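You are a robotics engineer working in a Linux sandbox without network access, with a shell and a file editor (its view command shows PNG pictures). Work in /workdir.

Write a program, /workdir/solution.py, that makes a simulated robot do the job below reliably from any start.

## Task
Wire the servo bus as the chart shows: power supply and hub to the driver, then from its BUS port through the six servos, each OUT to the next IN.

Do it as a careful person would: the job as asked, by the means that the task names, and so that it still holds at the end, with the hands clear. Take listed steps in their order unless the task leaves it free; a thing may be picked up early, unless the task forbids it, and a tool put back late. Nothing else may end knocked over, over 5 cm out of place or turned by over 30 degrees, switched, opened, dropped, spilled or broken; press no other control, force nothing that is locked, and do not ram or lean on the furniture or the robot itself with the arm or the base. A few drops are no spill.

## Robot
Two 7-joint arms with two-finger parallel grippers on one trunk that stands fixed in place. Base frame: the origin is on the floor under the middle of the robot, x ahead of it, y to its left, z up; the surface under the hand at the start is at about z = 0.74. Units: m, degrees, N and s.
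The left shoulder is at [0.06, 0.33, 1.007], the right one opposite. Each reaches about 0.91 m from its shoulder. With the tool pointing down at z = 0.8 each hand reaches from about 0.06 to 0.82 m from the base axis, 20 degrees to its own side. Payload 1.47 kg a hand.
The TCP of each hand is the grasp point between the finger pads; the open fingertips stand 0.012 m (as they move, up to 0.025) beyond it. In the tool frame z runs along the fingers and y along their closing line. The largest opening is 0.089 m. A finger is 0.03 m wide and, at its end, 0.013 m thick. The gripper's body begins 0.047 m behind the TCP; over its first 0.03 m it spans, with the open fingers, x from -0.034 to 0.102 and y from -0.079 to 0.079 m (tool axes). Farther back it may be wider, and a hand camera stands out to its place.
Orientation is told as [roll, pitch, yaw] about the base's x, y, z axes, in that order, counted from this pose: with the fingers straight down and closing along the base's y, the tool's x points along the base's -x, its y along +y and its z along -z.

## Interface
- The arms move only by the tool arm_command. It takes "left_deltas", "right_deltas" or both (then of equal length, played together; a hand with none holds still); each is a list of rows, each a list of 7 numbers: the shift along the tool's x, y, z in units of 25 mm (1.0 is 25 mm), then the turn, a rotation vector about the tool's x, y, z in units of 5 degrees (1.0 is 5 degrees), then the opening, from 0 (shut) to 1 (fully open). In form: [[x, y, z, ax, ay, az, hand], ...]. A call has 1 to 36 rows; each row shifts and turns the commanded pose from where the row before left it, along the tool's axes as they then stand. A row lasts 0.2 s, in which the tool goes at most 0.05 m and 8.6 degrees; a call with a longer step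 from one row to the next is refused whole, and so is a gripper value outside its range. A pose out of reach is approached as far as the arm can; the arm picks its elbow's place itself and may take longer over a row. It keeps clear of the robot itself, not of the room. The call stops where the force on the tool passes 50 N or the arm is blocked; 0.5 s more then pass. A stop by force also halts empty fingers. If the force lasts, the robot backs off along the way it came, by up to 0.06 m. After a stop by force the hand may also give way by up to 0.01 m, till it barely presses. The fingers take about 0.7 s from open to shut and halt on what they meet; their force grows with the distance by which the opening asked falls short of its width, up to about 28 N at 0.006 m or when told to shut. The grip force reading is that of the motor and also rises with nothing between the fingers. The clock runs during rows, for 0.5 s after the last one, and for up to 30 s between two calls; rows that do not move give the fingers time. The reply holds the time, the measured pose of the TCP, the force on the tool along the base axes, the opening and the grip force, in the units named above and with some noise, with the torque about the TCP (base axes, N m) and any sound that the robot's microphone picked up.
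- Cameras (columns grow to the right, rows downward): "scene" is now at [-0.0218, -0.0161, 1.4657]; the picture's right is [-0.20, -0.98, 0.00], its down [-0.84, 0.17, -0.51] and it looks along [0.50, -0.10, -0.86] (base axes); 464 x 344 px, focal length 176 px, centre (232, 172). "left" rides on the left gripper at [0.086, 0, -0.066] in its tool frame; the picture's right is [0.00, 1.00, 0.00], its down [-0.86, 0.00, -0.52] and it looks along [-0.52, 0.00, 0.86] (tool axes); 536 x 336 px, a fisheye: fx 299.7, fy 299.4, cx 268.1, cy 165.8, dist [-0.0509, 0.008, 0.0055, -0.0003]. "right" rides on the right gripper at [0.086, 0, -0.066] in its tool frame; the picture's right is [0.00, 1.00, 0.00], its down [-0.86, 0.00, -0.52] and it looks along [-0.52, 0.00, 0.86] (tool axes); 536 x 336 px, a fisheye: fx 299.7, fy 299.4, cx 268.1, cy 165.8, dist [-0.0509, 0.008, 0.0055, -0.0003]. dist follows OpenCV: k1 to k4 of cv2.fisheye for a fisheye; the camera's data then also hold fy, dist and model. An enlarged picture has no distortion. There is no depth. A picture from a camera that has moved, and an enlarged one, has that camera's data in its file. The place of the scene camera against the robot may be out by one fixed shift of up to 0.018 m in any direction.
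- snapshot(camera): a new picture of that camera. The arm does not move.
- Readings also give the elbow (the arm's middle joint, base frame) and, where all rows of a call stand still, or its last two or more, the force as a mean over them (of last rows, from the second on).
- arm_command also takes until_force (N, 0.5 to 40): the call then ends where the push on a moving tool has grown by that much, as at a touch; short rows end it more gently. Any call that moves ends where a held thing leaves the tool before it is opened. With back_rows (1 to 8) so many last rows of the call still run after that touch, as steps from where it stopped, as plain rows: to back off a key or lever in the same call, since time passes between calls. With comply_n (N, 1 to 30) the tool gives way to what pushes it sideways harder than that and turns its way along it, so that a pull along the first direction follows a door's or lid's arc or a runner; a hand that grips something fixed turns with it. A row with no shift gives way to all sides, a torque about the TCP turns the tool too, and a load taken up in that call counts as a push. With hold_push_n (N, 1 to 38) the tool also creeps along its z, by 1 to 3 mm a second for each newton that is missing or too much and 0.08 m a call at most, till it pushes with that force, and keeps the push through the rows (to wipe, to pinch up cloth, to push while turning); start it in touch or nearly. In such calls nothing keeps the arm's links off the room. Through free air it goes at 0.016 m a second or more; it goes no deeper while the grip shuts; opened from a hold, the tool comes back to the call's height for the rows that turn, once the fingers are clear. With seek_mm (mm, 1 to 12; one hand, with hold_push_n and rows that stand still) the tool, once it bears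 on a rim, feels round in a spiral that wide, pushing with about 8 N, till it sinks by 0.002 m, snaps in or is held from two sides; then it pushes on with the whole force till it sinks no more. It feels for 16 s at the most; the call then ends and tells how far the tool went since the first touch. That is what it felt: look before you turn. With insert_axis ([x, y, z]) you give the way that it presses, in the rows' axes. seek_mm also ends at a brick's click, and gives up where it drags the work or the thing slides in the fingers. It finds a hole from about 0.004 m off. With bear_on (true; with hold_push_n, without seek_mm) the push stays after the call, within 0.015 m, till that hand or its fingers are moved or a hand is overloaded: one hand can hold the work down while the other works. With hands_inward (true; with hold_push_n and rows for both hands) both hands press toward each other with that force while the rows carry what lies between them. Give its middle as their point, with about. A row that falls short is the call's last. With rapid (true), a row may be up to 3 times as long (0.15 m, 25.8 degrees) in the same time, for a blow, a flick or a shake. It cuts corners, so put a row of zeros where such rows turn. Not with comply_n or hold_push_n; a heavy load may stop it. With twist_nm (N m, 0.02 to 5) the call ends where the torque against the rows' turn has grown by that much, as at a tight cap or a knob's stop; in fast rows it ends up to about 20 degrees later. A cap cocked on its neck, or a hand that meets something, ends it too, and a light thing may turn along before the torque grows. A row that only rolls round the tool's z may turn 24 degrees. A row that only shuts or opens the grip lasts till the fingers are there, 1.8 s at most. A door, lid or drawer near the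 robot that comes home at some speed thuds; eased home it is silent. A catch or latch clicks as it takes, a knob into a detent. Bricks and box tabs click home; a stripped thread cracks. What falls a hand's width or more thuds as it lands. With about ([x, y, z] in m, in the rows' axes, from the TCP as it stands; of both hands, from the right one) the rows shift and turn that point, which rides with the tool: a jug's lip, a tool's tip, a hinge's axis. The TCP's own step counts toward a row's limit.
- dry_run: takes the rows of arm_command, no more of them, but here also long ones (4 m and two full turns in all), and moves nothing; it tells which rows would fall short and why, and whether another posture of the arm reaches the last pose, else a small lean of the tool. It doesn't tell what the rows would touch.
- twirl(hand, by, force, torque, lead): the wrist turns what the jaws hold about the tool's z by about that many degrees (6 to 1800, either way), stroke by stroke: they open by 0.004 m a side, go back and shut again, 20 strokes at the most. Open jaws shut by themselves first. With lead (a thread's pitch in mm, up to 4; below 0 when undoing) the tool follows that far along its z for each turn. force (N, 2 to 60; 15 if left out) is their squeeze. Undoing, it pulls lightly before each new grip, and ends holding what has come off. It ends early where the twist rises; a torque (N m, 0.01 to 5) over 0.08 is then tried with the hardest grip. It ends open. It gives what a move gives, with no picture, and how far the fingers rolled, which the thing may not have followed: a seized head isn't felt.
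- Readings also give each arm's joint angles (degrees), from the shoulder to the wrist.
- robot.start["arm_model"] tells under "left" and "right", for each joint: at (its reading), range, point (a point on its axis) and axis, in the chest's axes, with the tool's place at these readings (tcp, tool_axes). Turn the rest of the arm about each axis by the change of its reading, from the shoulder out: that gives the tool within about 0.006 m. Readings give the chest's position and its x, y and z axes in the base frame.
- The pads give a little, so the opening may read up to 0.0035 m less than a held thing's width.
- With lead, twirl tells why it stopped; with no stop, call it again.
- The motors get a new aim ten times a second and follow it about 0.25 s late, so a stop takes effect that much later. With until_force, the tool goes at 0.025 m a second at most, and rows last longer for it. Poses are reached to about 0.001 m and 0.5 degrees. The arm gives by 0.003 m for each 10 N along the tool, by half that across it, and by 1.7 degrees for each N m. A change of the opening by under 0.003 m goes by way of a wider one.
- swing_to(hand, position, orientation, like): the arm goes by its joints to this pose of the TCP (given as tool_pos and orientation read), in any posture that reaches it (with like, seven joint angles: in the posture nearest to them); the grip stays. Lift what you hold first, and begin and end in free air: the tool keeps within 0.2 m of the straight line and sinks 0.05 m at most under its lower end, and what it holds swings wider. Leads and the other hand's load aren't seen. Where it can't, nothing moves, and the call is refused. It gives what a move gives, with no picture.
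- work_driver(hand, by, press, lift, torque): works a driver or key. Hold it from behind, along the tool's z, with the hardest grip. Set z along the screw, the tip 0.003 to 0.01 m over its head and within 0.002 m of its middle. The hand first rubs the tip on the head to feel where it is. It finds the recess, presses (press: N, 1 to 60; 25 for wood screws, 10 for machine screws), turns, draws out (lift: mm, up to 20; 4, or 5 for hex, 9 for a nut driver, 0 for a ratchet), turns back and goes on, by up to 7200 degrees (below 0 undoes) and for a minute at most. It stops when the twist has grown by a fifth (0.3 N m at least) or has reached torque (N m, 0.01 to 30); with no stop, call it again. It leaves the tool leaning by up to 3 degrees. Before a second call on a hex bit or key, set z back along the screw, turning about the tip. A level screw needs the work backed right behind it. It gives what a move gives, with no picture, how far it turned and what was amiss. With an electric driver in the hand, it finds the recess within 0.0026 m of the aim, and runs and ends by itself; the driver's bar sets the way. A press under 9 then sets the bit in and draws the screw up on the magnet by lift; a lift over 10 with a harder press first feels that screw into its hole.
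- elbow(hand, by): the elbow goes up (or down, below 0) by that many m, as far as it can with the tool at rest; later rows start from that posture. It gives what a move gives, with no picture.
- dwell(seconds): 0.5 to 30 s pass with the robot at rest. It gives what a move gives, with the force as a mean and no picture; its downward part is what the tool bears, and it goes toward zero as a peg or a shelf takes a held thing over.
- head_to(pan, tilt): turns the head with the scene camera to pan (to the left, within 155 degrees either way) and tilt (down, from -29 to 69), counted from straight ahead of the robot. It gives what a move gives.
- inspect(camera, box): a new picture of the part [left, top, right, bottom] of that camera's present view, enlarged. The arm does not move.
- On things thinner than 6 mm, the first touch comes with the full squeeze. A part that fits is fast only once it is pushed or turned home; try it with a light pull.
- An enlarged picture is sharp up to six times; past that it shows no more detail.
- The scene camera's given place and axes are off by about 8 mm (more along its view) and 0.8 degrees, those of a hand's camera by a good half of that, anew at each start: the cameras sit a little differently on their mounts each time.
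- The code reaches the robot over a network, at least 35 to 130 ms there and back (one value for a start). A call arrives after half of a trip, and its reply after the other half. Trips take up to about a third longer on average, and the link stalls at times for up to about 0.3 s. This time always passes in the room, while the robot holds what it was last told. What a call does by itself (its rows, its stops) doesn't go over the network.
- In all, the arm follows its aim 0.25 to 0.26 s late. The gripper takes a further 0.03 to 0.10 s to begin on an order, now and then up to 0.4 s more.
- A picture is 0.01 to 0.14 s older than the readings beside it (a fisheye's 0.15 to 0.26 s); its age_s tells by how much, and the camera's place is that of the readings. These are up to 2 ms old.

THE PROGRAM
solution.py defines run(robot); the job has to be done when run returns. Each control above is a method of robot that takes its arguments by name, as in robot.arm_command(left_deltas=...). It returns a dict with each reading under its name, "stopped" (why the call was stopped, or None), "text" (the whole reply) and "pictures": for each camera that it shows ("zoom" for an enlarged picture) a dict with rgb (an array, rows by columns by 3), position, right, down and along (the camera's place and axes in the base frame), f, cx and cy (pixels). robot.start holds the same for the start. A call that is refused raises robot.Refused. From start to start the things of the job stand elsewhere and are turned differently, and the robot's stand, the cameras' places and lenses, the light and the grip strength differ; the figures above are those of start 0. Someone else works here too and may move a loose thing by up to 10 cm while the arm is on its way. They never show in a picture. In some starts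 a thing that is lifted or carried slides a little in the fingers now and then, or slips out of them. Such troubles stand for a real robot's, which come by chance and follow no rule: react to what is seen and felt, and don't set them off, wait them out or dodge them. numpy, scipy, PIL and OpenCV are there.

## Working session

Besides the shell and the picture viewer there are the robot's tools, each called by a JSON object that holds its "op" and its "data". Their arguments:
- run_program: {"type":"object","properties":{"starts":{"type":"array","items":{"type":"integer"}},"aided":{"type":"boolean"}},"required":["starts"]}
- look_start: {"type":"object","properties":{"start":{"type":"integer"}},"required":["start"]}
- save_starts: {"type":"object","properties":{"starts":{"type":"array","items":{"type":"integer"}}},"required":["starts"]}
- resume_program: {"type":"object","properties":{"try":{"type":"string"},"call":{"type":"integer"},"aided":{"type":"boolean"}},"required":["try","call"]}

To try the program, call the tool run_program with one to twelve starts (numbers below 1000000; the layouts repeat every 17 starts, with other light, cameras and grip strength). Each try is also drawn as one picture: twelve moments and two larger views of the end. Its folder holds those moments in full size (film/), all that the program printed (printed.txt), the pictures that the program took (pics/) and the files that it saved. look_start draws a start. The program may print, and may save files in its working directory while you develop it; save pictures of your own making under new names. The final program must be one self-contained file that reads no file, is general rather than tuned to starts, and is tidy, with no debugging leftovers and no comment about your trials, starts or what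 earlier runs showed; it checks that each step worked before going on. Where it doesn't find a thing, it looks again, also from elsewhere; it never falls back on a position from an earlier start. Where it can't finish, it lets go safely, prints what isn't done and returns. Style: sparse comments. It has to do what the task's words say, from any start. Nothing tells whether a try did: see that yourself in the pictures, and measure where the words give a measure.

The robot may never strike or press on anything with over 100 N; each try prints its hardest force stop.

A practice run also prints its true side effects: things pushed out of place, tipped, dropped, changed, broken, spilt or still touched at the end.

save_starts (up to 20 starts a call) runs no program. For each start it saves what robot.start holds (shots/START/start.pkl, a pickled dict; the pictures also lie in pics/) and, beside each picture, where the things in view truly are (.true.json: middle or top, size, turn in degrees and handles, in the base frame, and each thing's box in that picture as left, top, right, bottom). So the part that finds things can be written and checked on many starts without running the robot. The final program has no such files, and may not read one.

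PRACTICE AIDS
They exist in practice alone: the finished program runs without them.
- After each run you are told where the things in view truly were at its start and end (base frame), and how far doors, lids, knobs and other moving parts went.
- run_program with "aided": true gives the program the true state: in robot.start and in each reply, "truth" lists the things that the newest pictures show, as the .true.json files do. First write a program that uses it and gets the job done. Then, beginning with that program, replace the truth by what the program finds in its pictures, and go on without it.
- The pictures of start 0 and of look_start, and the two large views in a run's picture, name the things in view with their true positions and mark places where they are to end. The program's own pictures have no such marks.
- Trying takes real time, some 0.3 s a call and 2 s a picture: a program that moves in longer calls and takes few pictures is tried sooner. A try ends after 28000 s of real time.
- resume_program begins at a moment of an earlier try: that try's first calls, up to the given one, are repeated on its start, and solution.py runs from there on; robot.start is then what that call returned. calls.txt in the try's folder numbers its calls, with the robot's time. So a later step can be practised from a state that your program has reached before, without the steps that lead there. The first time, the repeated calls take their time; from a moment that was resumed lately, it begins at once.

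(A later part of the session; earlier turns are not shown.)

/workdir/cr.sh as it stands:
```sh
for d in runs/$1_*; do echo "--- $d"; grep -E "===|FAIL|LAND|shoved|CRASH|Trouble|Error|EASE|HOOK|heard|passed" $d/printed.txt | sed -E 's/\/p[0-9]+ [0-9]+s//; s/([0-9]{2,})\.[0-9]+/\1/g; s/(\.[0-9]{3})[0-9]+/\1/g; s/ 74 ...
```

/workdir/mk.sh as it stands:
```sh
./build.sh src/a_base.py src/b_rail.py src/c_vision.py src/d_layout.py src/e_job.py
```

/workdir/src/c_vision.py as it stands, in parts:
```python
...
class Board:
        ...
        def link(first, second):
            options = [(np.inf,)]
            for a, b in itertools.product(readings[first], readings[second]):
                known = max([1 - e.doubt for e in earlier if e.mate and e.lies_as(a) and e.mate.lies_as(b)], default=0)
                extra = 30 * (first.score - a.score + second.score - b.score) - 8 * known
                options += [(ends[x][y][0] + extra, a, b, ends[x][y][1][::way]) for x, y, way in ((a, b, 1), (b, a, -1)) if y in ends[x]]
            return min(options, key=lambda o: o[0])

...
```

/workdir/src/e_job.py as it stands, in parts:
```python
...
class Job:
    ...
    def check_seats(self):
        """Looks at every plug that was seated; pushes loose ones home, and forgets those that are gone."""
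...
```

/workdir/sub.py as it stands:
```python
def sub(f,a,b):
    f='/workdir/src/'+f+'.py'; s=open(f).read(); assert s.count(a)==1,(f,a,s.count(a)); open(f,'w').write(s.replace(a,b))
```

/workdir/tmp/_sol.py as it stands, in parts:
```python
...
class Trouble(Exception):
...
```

{"op": "run_program", "data": {"starts": [0,5,12,16,3,9]}}

```text
start 0: the program ran to its end; ended at 463 s after 235 calls; force stops 0; side effects: none; picture: runs/026_start0/film.png
truly, at the start (base frame, m): power lead middle [0.383, 0.282, 0.743]; power plug middle [0.474, 0.279, 0.746], turned -107.0 degrees; power plug middle [0.46, 0.233, 0.746], turned -107.0 degrees; usb lead middle [0.406, 0.162, 0.743]; usb plug middle [0.494, 0.185, 0.746], turned -91.0 degrees; usb plug middle [0.494, 0.137, 0.746], turned -91.0 degrees; servo lead middle [0.368, 0.125, 0.744]; servo plug middle [0.434, 0.157, 0.746], turned -83.0 degrees; servo plug middle [0.438, 0.108, 0.746], turned -83.0 degrees; servo lead middle [0.43, -0.034, 0.743]; servo plug middle [0.487, -0.025, 0.746], turned -80.0 degrees; servo plug middle [0.496, -0.072, 0.746], turned -80.0 degrees; servo lead middle [0.334, -0.085, 0.743]; servo plug middle [0.393, -0.042, 0.746], turned -73.0 degrees; servo plug middle [0.407, -0.088, 0.746], turned -73.0 degrees; servo lead middle [0.279, -0.169, 0.743]
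truly, at the end (base frame, m): power lead middle [0.383, 0.282, 0.743]; power plug middle [0.474, 0.279, 0.746], turned -107.0 degrees; power plug middle [0.46, 0.233, 0.746], turned -107.0 degrees; usb lead middle [0.406, 0.162, 0.743]; usb plug middle [0.494, 0.185, 0.746], turned -91.0 degrees; usb plug middle [0.494, 0.137, 0.746], turned -91.0 degrees; servo lead middle [0.368, 0.125, 0.744]; servo plug middle [0.434, 0.157, 0.746], turned -83.0 degrees; servo plug middle [0.438, 0.108, 0.746], turned -83.0 degrees; servo lead middle [0.43, -0.034, 0.743]; servo plug middle [0.487, -0.025, 0.746], turned -80.0 degrees; servo plug middle [0.496, -0.072, 0.746], turned -80.0 degrees; servo lead middle [0.334, -0.085, 0.743]; servo plug middle [0.393, -0.042, 0.746], turned -73.0 degrees; servo plug middle [0.407, -0.088, 0.746], turned -73.0 degrees; servo lead middle [0.279, -0.169, 0.743]

start 5: the program ran to its end; ended at 538 s after 269 calls; force stops 0; side effects: none; picture: runs/026_start5/film.png
truly, at the start (base frame, m): power lead middle [0.484, 0.28, 0.743]; power plug middle [0.572, 0.303, 0.746], turned -91.0 degrees; power plug middle [0.572, 0.255, 0.746], turned -91.0 degrees; usb lead middle [0.488, 0.186, 0.743]; usb plug middle [0.573, 0.218, 0.746], turned -85.0 degrees; usb plug middle [0.577, 0.17, 0.746], turned -85.0 degrees; servo lead middle [0.496, 0.087, 0.743]; servo plug middle [0.554, 0.131, 0.746], turned -72.0 degrees; servo plug middle [0.569, 0.085, 0.746], turned -72.0 degrees; servo lead middle [0.566, 0.085, 0.743]; servo plug middle [0.63, 0.12, 0.746], turned -80.0 degrees; servo plug middle [0.638, 0.073, 0.746], turned -80.0 degrees; servo lead middle [0.579, -0.148, 0.743]; servo plug middle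 [0.641, -0.11, 0.746], turned -78.0 degrees; servo plug middle [0.651, -0.157, 0.746], turned -78.0 degrees; servo lead middle [0.436, -0.133, 0.743]
truly, at the end (base frame, m): power lead middle [0.484, 0.28, 0.743]; power plug middle [0.572, 0.303, 0.746], turned -91.0 degrees; power plug middle [0.572, 0.255, 0.746], turned -91.0 degrees; usb lead middle [0.488, 0.186, 0.743]; usb plug middle [0.573, 0.218, 0.746], turned -85.0 degrees; usb plug middle [0.577, 0.17, 0.746], turned -85.0 degrees; servo lead middle [0.496, 0.087, 0.743]; servo plug middle [0.554, 0.131, 0.746], turned -72.0 degrees; servo plug middle [0.569, 0.085, 0.746], turned -72.0 degrees; servo lead middle [0.566, 0.085, 0.743]; servo plug middle [0.63, 0.12, 0.746], turned -80.0 degrees; servo plug middle [0.638, 0.073, 0.746], turned -80.0 degrees; servo lead middle [0.579, -0.148, 0.743]; servo plug middle [0.641, -0.11, 0.746], turned -78.0 degrees; servo plug middle [0.651, -0.157, 0.746], turned -78.0 degrees; servo lead middle [0.436, -0.133, 0.743]

start 12: the program ran to its end; ended at 546 s after 258 calls; force stops 0; side effects: none; picture: runs/026_start12/film.png
truly, at the start (base frame, m): power lead middle [0.34, 0.183, 0.743]; power plug middle [0.429, 0.203, 0.746], turned -93.0 degrees; power plug middle [0.427, 0.155, 0.746], turned -93.0 degrees; usb lead middle [0.337, 0.072, 0.743]; usb plug middle [0.42, 0.107, 0.746], turned -83.0 degrees; usb plug middle [0.428, 0.058, 0.746], turned -83.0 degrees; servo lead middle [0.452, 0.069, 0.743]; servo plug middle [0.497, 0.126, 0.746], turned -57.0 degrees; servo plug middle [0.523, 0.086, 0.746], turned -57.0 degrees; servo lead middle [0.347, -0.034, 0.743]; servo plug middle [0.406, 0.009, 0.746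], turned -72.0 degrees; servo plug middle [0.42, -0.037, 0.746], turned -72.0 degrees; servo lead middle [0.447, -0.126, 0.743]; servo plug middle [0.514, -0.097, 0.746], turned -86.0 degrees; servo plug middle [0.518, -0.145, 0.746], turned -86.0 degrees; servo lead middle [0.37, -0.268, 0.743]
truly, at the end (base frame, m): power lead middle [0.34, 0.183, 0.743]; power plug middle [0.429, 0.203, 0.746], turned -93.0 degrees; power plug middle [0.427, 0.155, 0.746], turned -93.0 degrees; usb lead middle [0.337, 0.072, 0.743]; usb plug middle [0.42, 0.107, 0.746], turned -83.0 degrees; usb plug middle [0.428, 0.058, 0.746], turned -83.0 degrees; servo lead middle [0.452, 0.069, 0.743]; servo plug middle [0.497, 0.126, 0.746], turned -57.0 degrees; servo plug middle [0.523, 0.086, 0.746], turned -57.0 degrees; servo lead middle [0.347, -0.034, 0.743]; servo plug middle [0.406, 0.009, 0.746], turned -72.0 degrees; servo plug middle [0.42, -0.037, 0.746], turned -72.0 degrees; servo lead middle [0.447, -0.126, 0.743]; servo plug middle [0.514, -0.097, 0.746], turned -86.0 degrees; servo plug middle [0.518, -0.145, 0.746], turned -86.0 degrees; servo lead middle [0.37, -0.268, 0.743]

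start 16: the program ran to its end; ended at 484 s after 257 calls; force stops 0; side effects: none; picture: runs/026_start16/film.png
truly, at the start (base frame, m): power lead middle [0.529, 0.306, 0.743]; power plug middle [0.612, 0.343, 0.746], turned -81.0 degrees; power plug middle [0.619, 0.295, 0.746], turned -81.0 degrees; usb lead middle [0.609, 0.257, 0.742]; usb plug middle [0.703, 0.256, 0.746], turned -114.0 degrees; usb plug middle [0.684, 0.213, 0.746], turned -114.0 degrees; servo lead middle [0.633, 0.154, 0.743]; servo plug middle [0.706, 0.147, 0.746], turned -114.0 degrees; servo plug middle [0.686, 0.103, 0.746], turned -114.0 degrees; servo lead middle [0.622, -0.017, 0.743]; servo plug middle [0.67, 0.035, 0.746], turned -59.0 degrees; servo plug middle [0.695, -0.006, 0.746], turned -59.0 degrees; servo lead middle [0.525, -0.048, 0.743]; servo plug middle [0.598, -0.053, 0.746], turned -113.0 degrees; servo plug middle [0.579, -0.097, 0.746], turned -113.0 degrees; servo lead middle [0.608, -0.143, 0.743]
truly, at the end (base frame, m): power lead middle [0.529, 0.306, 0.743]; power plug middle [0.612, 0.343, 0.746], turned -81.0 degrees; power plug middle [0.619, 0.295, 0.746], turned -81.0 degrees; usb lead middle [0.609, 0.257, 0.742]; usb plug middle [0.703, 0.256, 0.746], turned -114.0 degrees; usb plug middle [0.684, 0.213, 0.746], turned -114.0 degrees; servo lead middle [0.633, 0.154, 0.743]; servo plug middle [0.706, 0.147, 0.746], turned -114.0 degrees; servo plug middle [0.686, 0.103, 0.746], turned -114.0 degrees; servo lead middle [0.622, -0.017, 0.743]; servo plug middle [0.67, 0.035, 0.746], turned -59.0 degrees; servo plug middle [0.695, -0.006, 0.746], turned -59.0 degrees; servo lead middle [0.525, -0.048, 0.743];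 servo plug middle [0.598, -0.053, 0.746], turned -113.0 degrees; servo plug middle [0.579, -0.097, 0.746], turned -113.0 degrees; servo lead middle [0.608, -0.143, 0.743]

start 3: the program ran to its end; ended at 532 s after 267 calls; force stops 0; side effects: none; picture: runs/026_start3/film.png
truly, at the start (base frame, m): power lead middle [0.381, 0.249, 0.743]; power plug middle [0.467, 0.277, 0.746], turned -87.0 degrees; power plug middle [0.469, 0.229, 0.746], turned -87.0 degrees; usb lead middle [0.418, 0.124, 0.743]; usb plug middle [0.505, 0.152, 0.746], turned -88.0 degrees; usb plug middle [0.506, 0.104, 0.746], turned -87.0 degrees; servo lead middle [0.383, 0.083, 0.744]; servo plug middle [0.451, 0.112, 0.746], turned -87.0 degrees; servo plug middle [0.453, 0.062, 0.746], turned -85.0 degrees; servo lead middle [0.469, 0.029, 0.743]; servo plug middle [0.534, 0.06, 0.746], turned -83.0 degrees; servo plug middle [0.54, 0.013, 0.746], turned -83.0 degrees; servo lead middle [0.457, -0.16, 0.743]; servo plug middle [0.516, -0.117, 0.746], turned -73.0 degrees; servo plug middle [0.53, -0.163, 0.746], turned -73.0 degrees; servo lead middle [0.407, -0.289, 0.743]
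truly, at the end (base frame, m): power lead middle [0.381, 0.249, 0.743]; power plug middle [0.467, 0.277, 0.746], turned -87.0 degrees; power plug middle [0.469, 0.229, 0.746], turned -87.0 degrees; usb lead middle [0.418, 0.124, 0.743]; usb plug middle [0.505, 0.152, 0.746], turned -88.0 degrees; usb plug middle [0.506, 0.104, 0.746], turned -87.0 degrees; servo lead middle [0.383, 0.083, 0.744]; servo plug middle [0.451, 0.112, 0.746], turned -87.0 degrees; servo plug middle [0.453, 0.062, 0.746], turned -85.0 degrees; servo lead middle [0.469, 0.029, 0.743]; servo plug middle [0.534, 0.06, 0.746], turned -83.0 degrees; servo plug middle [0.54, 0.013, 0.746], turned -83.0 degrees; servo lead middle [0.457, -0.16, 0.743]; servo plug middle [0.516, -0.117, 0.746], turned -73.0 degrees; servo plug middle [0.53, -0.163, 0.746], turned -73.0 degrees; servo lead middle [0.407, -0.289, 0.743]

start 9: the program ran to its end; ended at 522 s after 265 calls; force stops 0; side effects: none; picture: runs/026_start9/film.png
truly, at the start (base frame, m): power lead middle [0.392, 0.307, 0.742]; power plug middle [0.464, 0.315, 0.746], turned -73.0 degrees; power plug middle [0.478, 0.269, 0.746], turned -73.0 degrees; usb lead middle [0.3, 0.285, 0.743]; usb plug middle [0.391, 0.288, 0.746], turned -104.0 degrees; usb plug middle [0.38, 0.242, 0.746], turned -104.0 degrees; servo lead middle [0.328, 0.169, 0.743]; servo plug middle [0.4, 0.175, 0.746], turned -104.0 degrees; servo plug middle [0.389, 0.129, 0.746], turned -104.0 degrees; servo lead middle [0.417, 0.099, 0.743]; servo plug middle [0.494, 0.1, 0.746], turned -125.0 degrees; servo plug middle [0.466, 0.061, 0.746], turned -125.0 degrees; servo lead middle [0.413, 0.02, 0.743]; servo plug middle [0.484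, 0.005, 0.746], turned -121.0 degrees; servo plug middle [0.459, -0.036, 0.746], turned -121.0 degrees; servo lead middle [0.403, -0.155, 0.743]
truly, at the end (base frame, m): power lead middle [0.392, 0.307, 0.742]; power plug middle [0.464, 0.315, 0.746], turned -73.0 degrees; power plug middle [0.478, 0.269, 0.746], turned -73.0 degrees; usb lead middle [0.3, 0.285, 0.743]; usb plug middle [0.391, 0.288, 0.746], turned -104.0 degrees; usb plug middle [0.38, 0.242, 0.746], turned -104.0 degrees; servo lead middle [0.328, 0.169, 0.743]; servo plug middle [0.4, 0.175, 0.746], turned -104.0 degrees; servo plug middle [0.389, 0.129, 0.746], turned -104.0 degrees; servo lead middle [0.417, 0.099, 0.743]; servo plug middle [0.494, 0.1, 0.746], turned -125.0 degrees; servo plug middle [0.466, 0.061, 0.746], turned -125.0 degrees; servo lead middle [0.413, 0.02, 0.743]; servo plug middle [0.484, 0.005, 0.746], turned -121.0 degrees; servo plug middle [0.459, -0.036, 0.746], turned -121.0 degrees; servo lead middle [0.403, -0.155, 0.743]
```

```bash
cd /workdir && ./cr.sh 026
```

```text
--- runs/026_start0

#53 INJECT cross 0; X True 24;#67 INJECT drag; LAND 0.018; shoved -0.079 0.900; X True 34;#87 uncross 1; LAND 0.01; shoved 0.169 0.847; X False 55; RESULT 1 False;
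#114 INJECT cross 1; X True 23;#128 INJECT drag; LAND 0.018; shoved 0.138 0.911; X True 21;#148 uncross 1; LAND 0.036; shoved -3.274 0.915; X False 45; RESULT 1 False;
#171 INJECT cross 2; X True 22;#185 INJECT drag; LAND 0.026; shoved 0.236 0.934; X True 34;#213 uncross 1; LAND 0.01; shoved -0.638 0.884; X False 69; RESULT 1 False;
--- runs/026_start12

#51 INJECT cross 0; X True 22;#65 INJECT drag; LAND 0.026; shoved 1.006 0.904; X True 42;#86 uncross 2; X True 37;#100 uncross 3; LAND 0.01; shoved 0.567 0.843; X False 55; RESULT 2 False;
#125 INJECT cross 1; X True 23;#139 INJECT drag; LAND 0.026; shoved -0.064 0.912; X True 33;#167 uncross 1;#168 tow [483 -434] 0 at [419 -433] -4.997 by [-42 -3]; X True 20;#177 uncross 2; LAND 0.036; shoved -2.755 0.904; X False 39; RESULT 2 False;
#200 INJECT cross 2; X True 19;#214 INJECT drag; LAND 0.026; shoved 0.178 0.923; X True 38;#234 uncross 1; LAND 0.01; shoved 0.704 0.841; X False 55; RESULT 1 False;
--- runs/026_start16

#53 INJECT cross 0; X True 23;#67 INJECT drag; LAND 0.026; shoved 0.611 0.897; X True 33;#95 uncross 2; LAND 0.01; shoved 0.788 0.863; X False 44; RESULT 1 False;
#118 INJECT cross 1; X True 24;#132 INJECT drag; LAND 0.018; shoved 1.046 0.911; X True 25;#160 uncross 1; LAND 0.018; shoved 1.159 0.898; X True 26;#180 uncross 2; LAND 0.018; LAND 0.026; shoved 0.436 0.876; X False 48; RESULT 2 False;
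#205 INJECT cross 2; X True 20;#219 INJECT drag; LAND 0.026; LAND 0.036; LAND 0.018; FAIL take; X True 21;#235 uncross 2; LAND 0.036; shoved -1.776 0.896; X False 44; RESULT 1 False;
--- runs/026_start3

#51 INJECT cross 0; X True 23;#65 INJECT drag; LAND 0.026; shoved 0.254 0.901; X True 39;#85 uncross 2; X True 39;#99 uncross 3; X False 55; RESULT 2 False;
#122 INJECT cross 1; X True 21;#136 INJECT drag; LAND 0.026; shoved 0.101 0.908; X True 31;#164 uncross 1; LAND 0.01; shoved -0.423 0.883; X True 30;#184 uncross 2; LAND 0.01; LAND 0.018; shoved -0.070 0.879; X False 48; RESULT 2 False;
#209 INJECT cross 2; X True 21;#223 INJECT drag; LAND 0.026; shoved 0.031 0.902; X True 36;#243 uncross 1; LAND 0.01; shoved 0.273 0.823; X False 54; RESULT 1 False;
--- runs/026_start5

#51 INJECT cross 0; X True 23;#65 INJECT drag; LAND 0.026; shoved 0.636 0.908; X True 34;#93 uncross 1; LAND 0.01; shoved 0.321 0.871; X True 31;#113 uncross 2; LAND 0.01; LAND 0.018; shoved 0.560 0.885; X False 45; RESULT 2 False;
#138 INJECT cross 1; X True 21;#152 INJECT drag; LAND 0.026; shoved 0.944 0.915; X True 35;#180 uncross 1;#181 tow [585 -379] 0 at [521 -379] -3.997 by [-44 5]; X True 20;#190 uncross 2; LAND 0.036; shoved -0.547 0.901; X False 44; RESULT 2 False;
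#213 INJECT cross 2; X True 37;#227 INJECT drag; LAND 0.01; shoved 0.647 0.859; X True 39;#245 uncross 1; X False 51; RESULT 1 False;
--- runs/026_start9

#51 INJECT cross 0; X True 21;#65 INJECT drag; LAND 0.026; shoved 0.719 0.923; X True 34;#93 uncross 1; LAND 0.01; shoved 1.262 0.878; X True 31;#113 uncross 2; LAND 0.01; LAND 0.018; shoved 0.323 0.879; X False 57; RESULT 2 False;
#138 INJECT cross 1; X True 20;#152 INJECT drag; LAND 0.036; shoved -7.641 0.433; FAIL take; X True 22;#166 uncross 2; LAND 0.026; shoved 1.07 0.905; X True 26;#186 uncross 3; LAND 0.036; shoved -6.733 0.922; X False 50; RESULT 2 False;
#209 INJECT cross 2; X True 22;#223 INJECT drag; LAND 0.026; shoved 0.721 0.908; X True 25;#243 uncross 2; LAND 0.026; shoved 0.054 0.896; X False 51; RESULT 1 False;
```

```bash
cd /workdir && python3 - <<'E'
from sub import sub
sub('e_job','''        if not lead:
            return self.check_seats()
''','''        if not lead:
            self.searches += 1
            if self.searches > 5:
                raise Trouble(f"no lead was found for {link[0]} to {link[1]}")
            return self.check_seats()
''')
sub('e_job','''        self.view, self.earlier, self.misses, self.sounds_known, self.uncrossings = None, [], [], 0, 0
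''','''        self.view, self.earlier, self.misses = None, [], []
        self.sounds_known = self.uncrossings = self.searches = 0
''')
sub('e_job','''        bench, self.uncrossings = self.bench, 0
''','''        bench, self.uncrossings, self.searches = self.bench, 0, 0
''')
E
sed -i 's/^_CAP = .*/_CAP = 1500/' src/dev.py; ./final.sh tmp/chk.py; ./mk.sh
```

```text
undefined []
unused defs []
unused attrs set()
lines 1666 longest 140 over 140: 0
```

{"op": "run_program", "data": {"starts": [136,137,138,139,140,141,142,143,144,145,151,152]}}

```text
start 136: the program ran to its end; ended at 1122 s after 518 calls; force stops 0; side effects: none; picture: runs/027_start136/film.png
truly, at the start (base frame, m): power lead middle [0.383, 0.282, 0.743]; power plug middle [0.474, 0.279, 0.746], turned -107.0 degrees; power plug middle [0.46, 0.233, 0.746], turned -107.0 degrees; usb lead middle [0.406, 0.162, 0.743]; usb plug middle [0.494, 0.185, 0.746], turned -91.0 degrees; usb plug middle [0.494, 0.137, 0.746], turned -91.0 degrees; servo lead middle [0.368, 0.125, 0.744]; servo plug middle [0.434, 0.157, 0.746], turned -83.0 degrees; servo plug middle [0.438, 0.108, 0.746], turned -83.0 degrees; servo lead middle [0.43, -0.034, 0.743]; servo plug middle [0.487, -0.025, 0.746], turned -80.0 degrees; servo plug middle [0.496, -0.072, 0.746], turned -80.0 degrees; servo lead middle [0.334, -0.085, 0.743]; servo plug middle [0.393, -0.042, 0.746], turned -73.0 degrees; servo plug middle [0.407, -0.088, 0.746], turned -73.0 degrees; servo lead middle [0.279, -0.169, 0.743]
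truly, at the end (base frame, m): power lead middle [0.434, 0.247, 0.758]; power plug middle [0.514, 0.32, 0.774], turned -90.0 degrees; power plug middle [0.514, 0.175, 0.774], turned -90.0 degrees; usb lead middle [0.429, 0.187, 0.759]; usb plug middle [0.514, 0.24, 0.774], turned -90.0 degrees; usb plug middle [0.513, 0.135, 0.774], turned -90.0 degrees; servo lead middle [0.445, 0.062, 0.766]; servo plug middle [0.512, 0.095, 0.774], turned -90.0 degrees; servo plug middle [0.512, 0.029, 0.774], turned -90.0 degrees; servo lead middle [0.452, -0.006, 0.77]; servo plug middle [0.512, 0.001, 0.775], turned -90.0 degrees; servo plug middle [0.512, -0.059, 0.774], turned -91.0 degrees; servo lead middle [0.445, -0.118, 0.765]; servo plug middle [0.512, -0.087, 0.774], turned -90.0 degrees; servo plug middle [0.512, -0.147, 0.775], turned -90.0 degrees; servo lead middle [0.444, -0.205, 0.768]

start 137: the program ran to its end; ended at 1269 s after 565 calls; force stops 0; side effects: none; picture: runs/027_start137/film.png
truly, at the start (base frame, m): power lead middle [0.488, 0.15, 0.743]; power plug middle [0.579, 0.159, 0.746], turned -99.0 degrees; power plug middle [0.571, 0.112, 0.746], turned -99.0 degrees; usb lead middle [0.562, 0.144, 0.743]; usb plug middle [0.646, 0.163, 0.746], turned -83.0 degrees; usb plug middle [0.652, 0.116, 0.746], turned -83.0 degrees; servo lead middle [0.618, 0.016, 0.743]; servo plug middle [0.681, 0.053, 0.746], turned -78.0 degrees; servo plug middle [0.691, 0.006, 0.746], turned -78.0 degrees; servo lead middle [0.623, -0.115, 0.743]; servo plug middle [0.677, -0.067, 0.746], turned -69.0 degrees; servo plug middle [0.696, -0.111, 0.746], turned -67.0 degrees; servo lead middle [0.552, -0.078, 0.743]; servo plug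 middle [0.62, -0.052, 0.746], turned -88.0 degrees; servo plug middle [0.622, -0.1, 0.746], turned -88.0 degrees; servo lead middle [0.592, -0.258, 0.743]
truly, at the end (base frame, m): power lead middle [0.637, 0.198, 0.762]; power plug middle [0.714, 0.27, 0.774], turned -90.0 degrees; power plug middle [0.713, 0.124, 0.774], turned -89.0 degrees; usb lead middle [0.632, 0.15, 0.758]; usb plug middle [0.714, 0.189, 0.774], turned -90.0 degrees; usb plug middle [0.713, 0.084, 0.774], turned -90.0 degrees; servo lead middle [0.644, 0.011, 0.769]; servo plug middle [0.712, 0.044, 0.774], turned -90.0 degrees; servo plug middle [0.712, -0.021, 0.774], turned -90.0 degrees; servo lead middle [0.644, -0.079, 0.768]; servo plug middle [0.712, -0.049, 0.774], turned -90.0 degrees; servo plug middle [0.712, -0.109, 0.774], turned -90.0 degrees; servo lead middle [0.644, -0.254, 0.767]; servo plug middle [0.712, -0.225, 0.774], turned -90.0 degrees; servo plug middle [0.712, -0.285, 0.774], turned -91.0 degrees; servo lead middle [0.644, -0.166, 0.769]

start 138: the program ran to its end; ended at 1414 s after 610 calls; force stops 0; side effects: none; picture: runs/027_start138/film.png
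truly, at the start (base frame, m): power lead middle [0.308, 0.293, 0.743]; power plug middle [0.397, 0.313, 0.746], turned -93.0 degrees; power plug middle [0.395, 0.265, 0.746], turned -93.0 degrees; usb lead middle [0.33, 0.114, 0.743]; usb plug middle [0.389, 0.183, 0.746], turned -56.0 degrees; usb plug middle [0.416, 0.144, 0.746], turned -56.0 degrees; servo lead middle [0.422, 0.148, 0.743]; servo plug middle [0.487, 0.18, 0.746], turned -83.0 degrees; servo plug middle [0.494, 0.133, 0.746], turned -82.0 degrees; servo lead middle [0.352, -0.012, 0.743]; servo plug middle [0.422, 0.005, 0.746], turned -96.0 degrees; servo plug middle [0.417, -0.043, 0.746], turned -96.0 degrees; servo lead middle [0.382, -0.177, 0.743]; servo plug middle [0.432, -0.124, 0.746], turned -63.0 degrees; servo plug middle [0.454, -0.167, 0.746], turned -63.0 degrees; servo lead middle [0.31, -0.237, 0.743]
truly, at the end (base frame, m): power lead middle [0.434, 0.197, 0.758]; power plug middle [0.514, 0.27, 0.774], turned -90.0 degrees; power plug middle [0.514, 0.125, 0.774], turned -90.0 degrees; usb lead middle [0.429, 0.138, 0.759]; usb plug middle [0.514, 0.19, 0.774], turned -90.0 degrees; usb plug middle [0.513, 0.085, 0.774], turned -90.0 degrees; servo lead middle [0.448, -0.001, 0.765]; servo plug middle [0.512, 0.045, 0.774], turned -90.0 degrees; servo plug middle [0.512, -0.021, 0.774], turned -89.0 degrees; servo lead middle [0.448, -0.067, 0.763]; servo plug middle [0.512, -0.049, 0.774], turned -90.0 degrees; servo plug middle [0.512, -0.109, 0.774], turned -90.0 degrees; servo lead middle [0.444, -0.166, 0.768]; servo plug middle [0.512, -0.137, 0.774], turned -91.0 degrees; servo plug middle [0.512, -0.197, 0.774], turned -90.0 degrees; servo lead middle [0.444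, -0.432, 0.768]

start 139: the program ran to its end; ended at 1472 s after 647 calls; force stops 0; side effects: none; picture: runs/027_start139/film.png
truly, at the start (base frame, m): power lead middle [0.381, 0.249, 0.743]; power plug middle [0.467, 0.277, 0.746], turned -87.0 degrees; power plug middle [0.469, 0.229, 0.746], turned -87.0 degrees; usb lead middle [0.418, 0.125, 0.743]; usb plug middle [0.505, 0.152, 0.746], turned -88.0 degrees; usb plug middle [0.506, 0.105, 0.746], turned -87.0 degrees; servo lead middle [0.383, 0.083, 0.744]; servo plug middle [0.451, 0.112, 0.746], turned -86.0 degrees; servo plug middle [0.453, 0.062, 0.746], turned -85.0 degrees; servo lead middle [0.469, 0.029, 0.743]; servo plug middle [0.534, 0.061, 0.746], turned -83.0 degrees; servo plug middle [0.54, 0.013, 0.746], turned -83.0 degrees; servo lead middle [0.457, -0.159, 0.743]; servo plug middle [0.516, -0.117, 0.746], turned -73.0 degrees; servo plug middle [0.53, -0.163, 0.746], turned -73.0 degrees; servo lead middle [0.407, -0.289, 0.743]
truly, at the end (base frame, m): power lead middle [0.484, 0.147, 0.757]; power plug middle [0.564, 0.22, 0.774], turned -90.0 degrees; power plug middle [0.564, 0.075, 0.774], turned -90.0 degrees; usb lead middle [0.48, 0.089, 0.758]; usb plug middle [0.564, 0.14, 0.774], turned -90.0 degrees; usb plug middle [0.564, 0.035, 0.774], turned -90.0 degrees; servo lead middle [0.494, -0.481, 0.768]; servo plug middle [0.562, -0.451, 0.774], turned -90.0 degrees; servo plug middle [0.562, -0.511, 0.775], turned -90.0 degrees; servo lead middle [0.495, -0.037, 0.767]; servo plug middle [0.563, -0.005, 0.774], turned -90.0 degrees; servo plug middle [0.562, -0.071, 0.774], turned -90.0 degrees; servo lead middle [0.494, -0.129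, 0.768]; servo plug middle [0.562, -0.099, 0.774], turned -90.0 degrees; servo plug middle [0.562, -0.159, 0.774], turned -90.0 degrees; servo lead middle [0.494, -0.217, 0.769]

start 140: the program ran to its end; ended at 1067 s after 488 calls; force stops 0; side effects: none; picture: runs/027_start140/film.png
truly, at the start (base frame, m): power lead middle [0.602, 0.381, 0.743]; power plug middle [0.671, 0.439, 0.746], turned -65.0 degrees; power plug middle [0.692, 0.396, 0.746], turned -65.0 degrees; usb lead middle [0.514, 0.296, 0.743]; usb plug middle [0.596, 0.337, 0.746], turned -79.0 degrees; usb plug middle [0.605, 0.29, 0.746], turned -79.0 degrees; servo lead middle [0.621, 0.275, 0.743]; servo plug middle [0.681, 0.322, 0.746], turned -98.0 degrees; servo plug middle [0.675, 0.274, 0.746], turned -98.0 degrees; servo lead middle [0.568, 0.119, 0.743]; servo plug middle [0.637, 0.142, 0.746], turned -91.0 degrees; servo plug middle [0.636, 0.093, 0.746], turned -91.0 degrees; servo lead middle [0.566, 0.049, 0.743]; servo plug middle [0.638, 0.058, 0.746], turned -102.0 degrees; servo plug middle [0.628, 0.011, 0.746], turned -102.0 degrees; servo lead middle [0.585, -0.058, 0.743]
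truly, at the end (base frame, m): power lead middle [0.634, 0.347, 0.758]; power plug middle [0.714, 0.42, 0.774], turned -90.0 degrees; power plug middle [0.714, 0.275, 0.775], turned -90.0 degrees; usb lead middle [0.63, 0.288, 0.758]; usb plug middle [0.714, 0.339, 0.774], turned -90.0 degrees; usb plug middle [0.713, 0.235, 0.774], turned -90.0 degrees; servo lead middle [0.657, -0.308, 0.768]; servo plug middle [0.712, -0.251, 0.774], turned -90.0 degrees; servo plug middle [0.712, -0.311, 0.774], turned -90.0 degrees; servo lead middle [0.645, 0.163, 0.763]; servo plug middle [0.712, 0.195, 0.773], turned -91.0 degrees; servo plug middle [0.712, 0.129, 0.774], turned -91.0 degrees; servo lead middle [0.644, 0.071, 0.769]; servo plug middle [0.712, 0.101, 0.774], turned -90.0 degrees; servo plug middle [0.712, 0.041, 0.774], turned -91.0 degrees; servo lead middle [0.644, -0.017, 0.769]

start 141: the program ran to its end; ended at 1071 s after 498 calls; force stops 0; side effects: none; picture: runs/027_start141/film.png
truly, at the start (base frame, m): power lead middle [0.485, 0.279, 0.743]; power plug middle [0.572, 0.302, 0.746], turned -91.0 degrees; power plug middle [0.572, 0.254, 0.746], turned -91.0 degrees; usb lead middle [0.488, 0.186, 0.743]; usb plug middle [0.573, 0.218, 0.746], turned -85.0 degrees; usb plug middle [0.577, 0.17, 0.746], turned -85.0 degrees; servo lead middle [0.496, 0.087, 0.743]; servo plug middle [0.554, 0.13, 0.746], turned -72.0 degrees; servo plug middle [0.569, 0.085, 0.746], turned -72.0 degrees; servo lead middle [0.566, 0.085, 0.743]; servo plug middle [0.63, 0.12, 0.746], turned -80.0 degrees; servo plug middle [0.638, 0.072, 0.746], turned -80.0 degrees; servo lead middle [0.579, -0.148, 0.743]; servo plug middle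 [0.641, -0.111, 0.746], turned -78.0 degrees; servo plug middle [0.651, -0.158, 0.746], turned -78.0 degrees; servo lead middle [0.436, -0.133, 0.743]
truly, at the end (base frame, m): power lead middle [0.584, 0.247, 0.757]; power plug middle [0.664, 0.32, 0.774], turned -90.0 degrees; power plug middle [0.664, 0.175, 0.774], turned -90.0 degrees; usb lead middle [0.58, 0.187, 0.759]; usb plug middle [0.664, 0.239, 0.774], turned -90.0 degrees; usb plug middle [0.664, 0.135, 0.774], turned -90.0 degrees; servo lead middle [0.594, -0.029, 0.768]; servo plug middle [0.662, 0.0, 0.774], turned -90.0 degrees; servo plug middle [0.662, -0.059, 0.774], turned -90.0 degrees; servo lead middle [0.595, 0.065, 0.765]; servo plug middle [0.663, 0.095, 0.774], turned -90.0 degrees; servo plug middle [0.662, 0.029, 0.774], turned -91.0 degrees; servo lead middle [0.594, -0.117, 0.768]; servo plug middle [0.662, -0.087, 0.774], turned -90.0 degrees; servo plug middle [0.662, -0.147, 0.774], turned -90.0 degrees; servo lead middle [0.594, -0.205, 0.767]

start 142: the program ran to its end; ended at 1041 s after 476 calls; force stops 0; side effects: none; picture: runs/027_start142/film.png
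truly, at the start (base frame, m): power lead middle [0.514, 0.336, 0.743]; power plug middle [0.604, 0.325, 0.746], turned -112.0 degrees; power plug middle [0.586, 0.28, 0.746], turned -112.0 degrees; usb lead middle [0.511, 0.149, 0.743]; usb plug middle [0.593, 0.187, 0.746], turned -81.0 degrees; usb plug middle [0.601, 0.14, 0.746], turned -81.0 degrees; servo lead middle [0.576, 0.046, 0.743]; servo plug middle [0.644, 0.074, 0.746], turned -86.0 degrees; servo plug middle [0.647, 0.026, 0.746], turned -86.0 degrees; servo lead middle [0.565, -0.04, 0.743]; servo plug middle [0.637, -0.028, 0.746], turned -100.0 degrees; servo plug middle [0.629, -0.075, 0.746], turned -100.0 degrees; servo lead middle [0.433, -0.139, 0.743]; servo plug middle [0.488, -0.091, 0.746], turned -68.0 degrees; servo plug middle [0.506, -0.136, 0.746], turned -68.0 degrees; servo lead middle [0.523, -0.239, 0.743]
truly, at the end (base frame, m): power lead middle [0.584, 0.197, 0.758]; power plug middle [0.664, 0.27, 0.774], turned -90.0 degrees; power plug middle [0.663, 0.125, 0.775], turned -90.0 degrees; usb lead middle [0.579, 0.138, 0.759]; usb plug middle [0.663, 0.19, 0.774], turned -90.0 degrees; usb plug middle [0.664, 0.085, 0.774], turned -90.0 degrees; servo lead middle [0.594, 0.011, 0.768]; servo plug middle [0.662, 0.045, 0.774], turned -90.0 degrees; servo plug middle [0.662, -0.021, 0.774], turned -90.0 degrees; servo lead middle [0.594, -0.077, 0.768]; servo plug middle [0.662, -0.049, 0.774], turned -90.0 degrees; servo plug middle [0.662, -0.108, 0.775], turned -92.0 degrees; servo lead middle [0.594, -0.343, 0.767]; servo plug middle [0.662, -0.313, 0.774], turned -90.0 degrees; servo plug middle [0.662, -0.373, 0.774], turned -90.0 degrees; servo lead middle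 [0.594, -0.166, 0.768]

start 143: the program ran to its end; ended at 1066 s after 484 calls; force stops 0; side effects: none; picture: runs/027_start143/film.png
truly, at the start (base frame, m): power lead middle [0.449, 0.305, 0.743]; power plug middle [0.524, 0.355, 0.746], turned -71.0 degrees; power plug middle [0.54, 0.31, 0.746], turned -71.0 degrees; usb lead middle [0.348, 0.186, 0.742]; usb plug middle [0.436, 0.168, 0.746], turned -118.0 degrees; usb plug middle [0.417, 0.124, 0.746], turned -117.0 degrees; servo lead middle [0.432, 0.127, 0.743]; servo plug middle [0.496, 0.163, 0.746], turned -79.0 degrees; servo plug middle [0.504, 0.115, 0.746], turned -80.0 degrees; servo lead middle [0.348, -0.036, 0.743]; servo plug middle [0.415, -0.008, 0.746], turned -86.0 degrees; servo plug middle [0.418, -0.056, 0.746], turned -86.0 degrees; servo lead middle [0.455, -0.083, 0.743]; servo plug middle [0.53, -0.068, 0.746], turned -108.0 degrees; servo plug middle [0.515, -0.114, 0.746], turned -108.0 degrees; servo lead middle [0.306, -0.193, 0.743]
truly, at the end (base frame, m): power lead middle [0.484, 0.197, 0.758]; power plug middle [0.564, 0.27, 0.774], turned -90.0 degrees; power plug middle [0.564, 0.125, 0.774], turned -90.0 degrees; usb lead middle [0.481, 0.144, 0.758]; usb plug middle [0.563, 0.19, 0.774], turned -90.0 degrees; usb plug middle [0.563, 0.085, 0.774], turned -91.0 degrees; servo lead middle [0.494, 0.013, 0.767]; servo plug middle [0.562, 0.045, 0.774], turned -90.0 degrees; servo plug middle [0.562, -0.021, 0.774], turned -90.0 degrees; servo lead middle [0.494, -0.167, 0.767]; servo plug middle [0.562, -0.137, 0.774], turned -90.0 degrees; servo plug middle [0.562, -0.197, 0.774], turned -90.0 degrees; servo lead middle [0.496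, -0.09, 0.765]; servo plug middle [0.562, -0.049, 0.774], turned -90.0 degrees; servo plug middle [0.562, -0.109, 0.774], turned -90.0 degrees; servo lead middle [0.494, -0.343, 0.767]

start 144: the program ran to its end; ended at 986 s after 446 calls; force stops 0; side effects: none; picture: runs/027_start144/film.png
truly, at the start (base frame, m): power lead middle [0.323, 0.302, 0.743]; power plug middle [0.414, 0.309, 0.746], turned -101.0 degrees; power plug middle [0.404, 0.262, 0.746], turned -101.0 degrees; usb lead middle [0.367, 0.182, 0.743]; usb plug middle [0.451, 0.218, 0.746], turned -82.0 degrees; usb plug middle [0.457, 0.171, 0.746], turned -82.0 degrees; servo lead middle [0.332, 0.083, 0.743]; servo plug middle [0.382, 0.137, 0.746], turned -62.0 degrees; servo plug middle [0.405, 0.095, 0.746], turned -62.0 degrees; servo lead middle [0.393, 0.043, 0.743]; servo plug middle [0.459, 0.074, 0.746], turned -84.0 degrees; servo plug middle [0.464, 0.026, 0.746], turned -84.0 degrees; servo lead middle [0.292, -0.117, 0.743]; servo plug middle [0.348, -0.071, 0.746], turned -69.0 degrees; servo plug middle [0.365, -0.115, 0.746], turned -69.0 degrees; servo lead middle [0.334, -0.179, 0.743]
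truly, at the end (base frame, m): power lead middle [0.434, 0.247, 0.758]; power plug middle [0.514, 0.32, 0.774], turned -90.0 degrees; power plug middle [0.514, 0.175, 0.774], turned -90.0 degrees; usb lead middle [0.43, 0.189, 0.758]; usb plug middle [0.514, 0.24, 0.774], turned -90.0 degrees; usb plug middle [0.514, 0.135, 0.774], turned -90.0 degrees; servo lead middle [0.444, -0.028, 0.766]; servo plug middle [0.513, 0.001, 0.774], turned -90.0 degrees; servo plug middle [0.512, -0.059, 0.774], turned -90.0 degrees; servo lead middle [0.445, 0.062, 0.765]; servo plug middle [0.512, 0.095, 0.774], turned -90.0 degrees; servo plug middle [0.512, 0.029, 0.774], turned -90.0 degrees; servo lead middle [0.444, -0.117, 0.768]; servo plug middle [0.512, -0.087, 0.774], turned -90.0 degrees; servo plug middle [0.512, -0.147, 0.774], turned -90.0 degrees; servo lead middle [0.444, -0.205, 0.768]

start 145: the program ran to its end; ended at 1047 s after 494 calls; force stops 0; side effects: none; picture: runs/027_start145/film.png
truly, at the start (base frame, m): power lead middle [0.392, 0.307, 0.742]; power plug middle [0.464, 0.315, 0.746], turned -73.0 degrees; power plug middle [0.478, 0.269, 0.746], turned -73.0 degrees; usb lead middle [0.3, 0.285, 0.743]; usb plug middle [0.391, 0.288, 0.746], turned -104.0 degrees; usb plug middle [0.38, 0.242, 0.746], turned -104.0 degrees; servo lead middle [0.328, 0.169, 0.743]; servo plug middle [0.4, 0.175, 0.746], turned -104.0 degrees; servo plug middle [0.389, 0.129, 0.746], turned -104.0 degrees; servo lead middle [0.417, 0.099, 0.743]; servo plug middle [0.494, 0.1, 0.746], turned -125.0 degrees; servo plug middle [0.466, 0.061, 0.746], turned -125.0 degrees; servo lead middle [0.413, 0.02, 0.743]; servo plug middle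 [0.484, 0.005, 0.746], turned -121.0 degrees; servo plug middle [0.459, -0.036, 0.746], turned -121.0 degrees; servo lead middle [0.403, -0.155, 0.743]
truly, at the end (base frame, m): power lead middle [0.44, 0.311, 0.759]; power plug middle [0.514, 0.37, 0.774], turned -90.0 degrees; power plug middle [0.514, 0.225, 0.774], turned -90.0 degrees; usb lead middle [0.429, 0.237, 0.76]; usb plug middle [0.513, 0.29, 0.774], turned -90.0 degrees; usb plug middle [0.513, 0.185, 0.775], turned -90.0 degrees; servo lead middle [0.444, -0.331, 0.767]; servo plug middle [0.512, -0.301, 0.774], turned -90.0 degrees; servo plug middle [0.512, -0.361, 0.774], turned -90.0 degrees; servo lead middle [0.449, 0.095, 0.765]; servo plug middle [0.513, 0.145, 0.774], turned -90.0 degrees; servo plug middle [0.512, 0.079, 0.774], turned -92.0 degrees; servo lead middle [0.444, 0.021, 0.768]; servo plug middle [0.513, 0.051, 0.774], turned -90.0 degrees; servo plug middle [0.512, -0.009, 0.774], turned -90.0 degrees; servo lead middle [0.446, -0.055, 0.769]

start 151: the program ran to its end; ended at 2547 s after 906 calls; force stops 0; side effects: none; picture: runs/027_start151/film.png
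truly, at the start (base frame, m): power lead middle [0.339, 0.235, 0.743]; power plug middle [0.429, 0.251, 0.746], turned -95.0 degrees; power plug middle [0.425, 0.203, 0.746], turned -95.0 degrees; usb lead middle [0.465, 0.19, 0.743]; usb plug middle [0.556, 0.19, 0.746], turned -105.0 degrees; usb plug middle [0.544, 0.144, 0.746], turned -105.0 degrees; servo lead middle [0.452, 0.101, 0.743]; servo plug middle [0.523, 0.087, 0.746], turned -120.0 degrees; servo plug middle [0.499, 0.045, 0.746], turned -120.0 degrees; servo lead middle [0.484, -0.129, 0.743]; servo plug middle [0.533, -0.076, 0.746], turned -61.0 degrees; servo plug middle [0.556, -0.118, 0.746], turned -61.0 degrees; servo lead middle [0.341, -0.119, 0.743]; servo plug middle [0.411, -0.1, 0.746], turned -94.0 degrees; servo plug middle [0.408, -0.148, 0.746], turned -94.0 degrees; servo lead middle [0.419, -0.196, 0.743]
truly, at the end (base frame, m): power lead middle [0.485, 0.184, 0.761]; power plug middle [0.564, 0.269, 0.774], turned -88.0 degrees; power plug middle [0.564, 0.125, 0.774], turned -89.0 degrees; usb lead middle [0.496, 0.309, 0.76]; usb plug middle [0.561, 0.19, 0.774], turned -91.0 degrees; usb plug middle [0.407, 0.405, 0.748], turned 118.0 degrees; servo lead middle [0.498, 0.392, 0.743]; servo plug middle [0.428, 0.357, 0.746], turned 101.0 degrees; servo plug middle [0.434, 0.401, 0.746], turned 112.0 degrees; servo lead middle [0.484, -0.129, 0.743]; servo plug middle [0.533, -0.076, 0.746], turned -61.0 degrees; servo plug middle [0.556, -0.118, 0.746], turned -61.0 degrees; servo lead middle [0.34, -0.119, 0.743]; servo plug middle [0.41, -0.099, 0.746], turned -93.0 degrees; servo plug middle [0.408, -0.148, 0.746], turned -94.0 degrees; servo lead middle [0.419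, -0.196, 0.743]

start 152: the program ran to its end; ended at 1172 s after 519 calls; force stops 0; side effects: none; picture: runs/027_start152/film.png
truly, at the start (base frame, m): power lead middle [0.529, 0.306, 0.743]; power plug middle [0.612, 0.343, 0.746], turned -81.0 degrees; power plug middle [0.619, 0.295, 0.746], turned -81.0 degrees; usb lead middle [0.609, 0.257, 0.742]; usb plug middle [0.703, 0.256, 0.746], turned -114.0 degrees; usb plug middle [0.684, 0.213, 0.746], turned -114.0 degrees; servo lead middle [0.633, 0.154, 0.743]; servo plug middle [0.706, 0.147, 0.746], turned -114.0 degrees; servo plug middle [0.686, 0.103, 0.746], turned -114.0 degrees; servo lead middle [0.622, -0.017, 0.743]; servo plug middle [0.67, 0.035, 0.746], turned -59.0 degrees; servo plug middle [0.695, -0.006, 0.746], turned -59.0 degrees; servo lead middle [0.525, -0.048, 0.743]; servo plug middle [0.598, -0.053, 0.746], turned -113.0 degrees; servo plug middle [0.579, -0.097, 0.746], turned -113.0 degrees; servo lead middle [0.608, -0.143, 0.743]
truly, at the end (base frame, m): power lead middle [0.634, 0.247, 0.759]; power plug middle [0.714, 0.32, 0.774], turned -90.0 degrees; power plug middle [0.714, 0.175, 0.775], turned -90.0 degrees; usb lead middle [0.63, 0.183, 0.759]; usb plug middle [0.714, 0.239, 0.774], turned -90.0 degrees; usb plug middle [0.714, 0.134, 0.774], turned -90.0 degrees; servo lead middle [0.644, 0.062, 0.768]; servo plug middle [0.712, 0.094, 0.774], turned -90.0 degrees; servo plug middle [0.712, 0.029, 0.774], turned -91.0 degrees; servo lead middle [0.644, -0.025, 0.768]; servo plug middle [0.712, 0.0, 0.774], turned -90.0 degrees; servo plug middle [0.712, -0.059, 0.774], turned -90.0 degrees; servo lead middle [0.644, -0.293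, 0.768]; servo plug middle [0.712, -0.263, 0.774], turned -90.0 degrees; servo plug middle [0.712, -0.323, 0.774], turned -90.0 degrees; servo lead middle [0.644, -0.117, 0.767]
```

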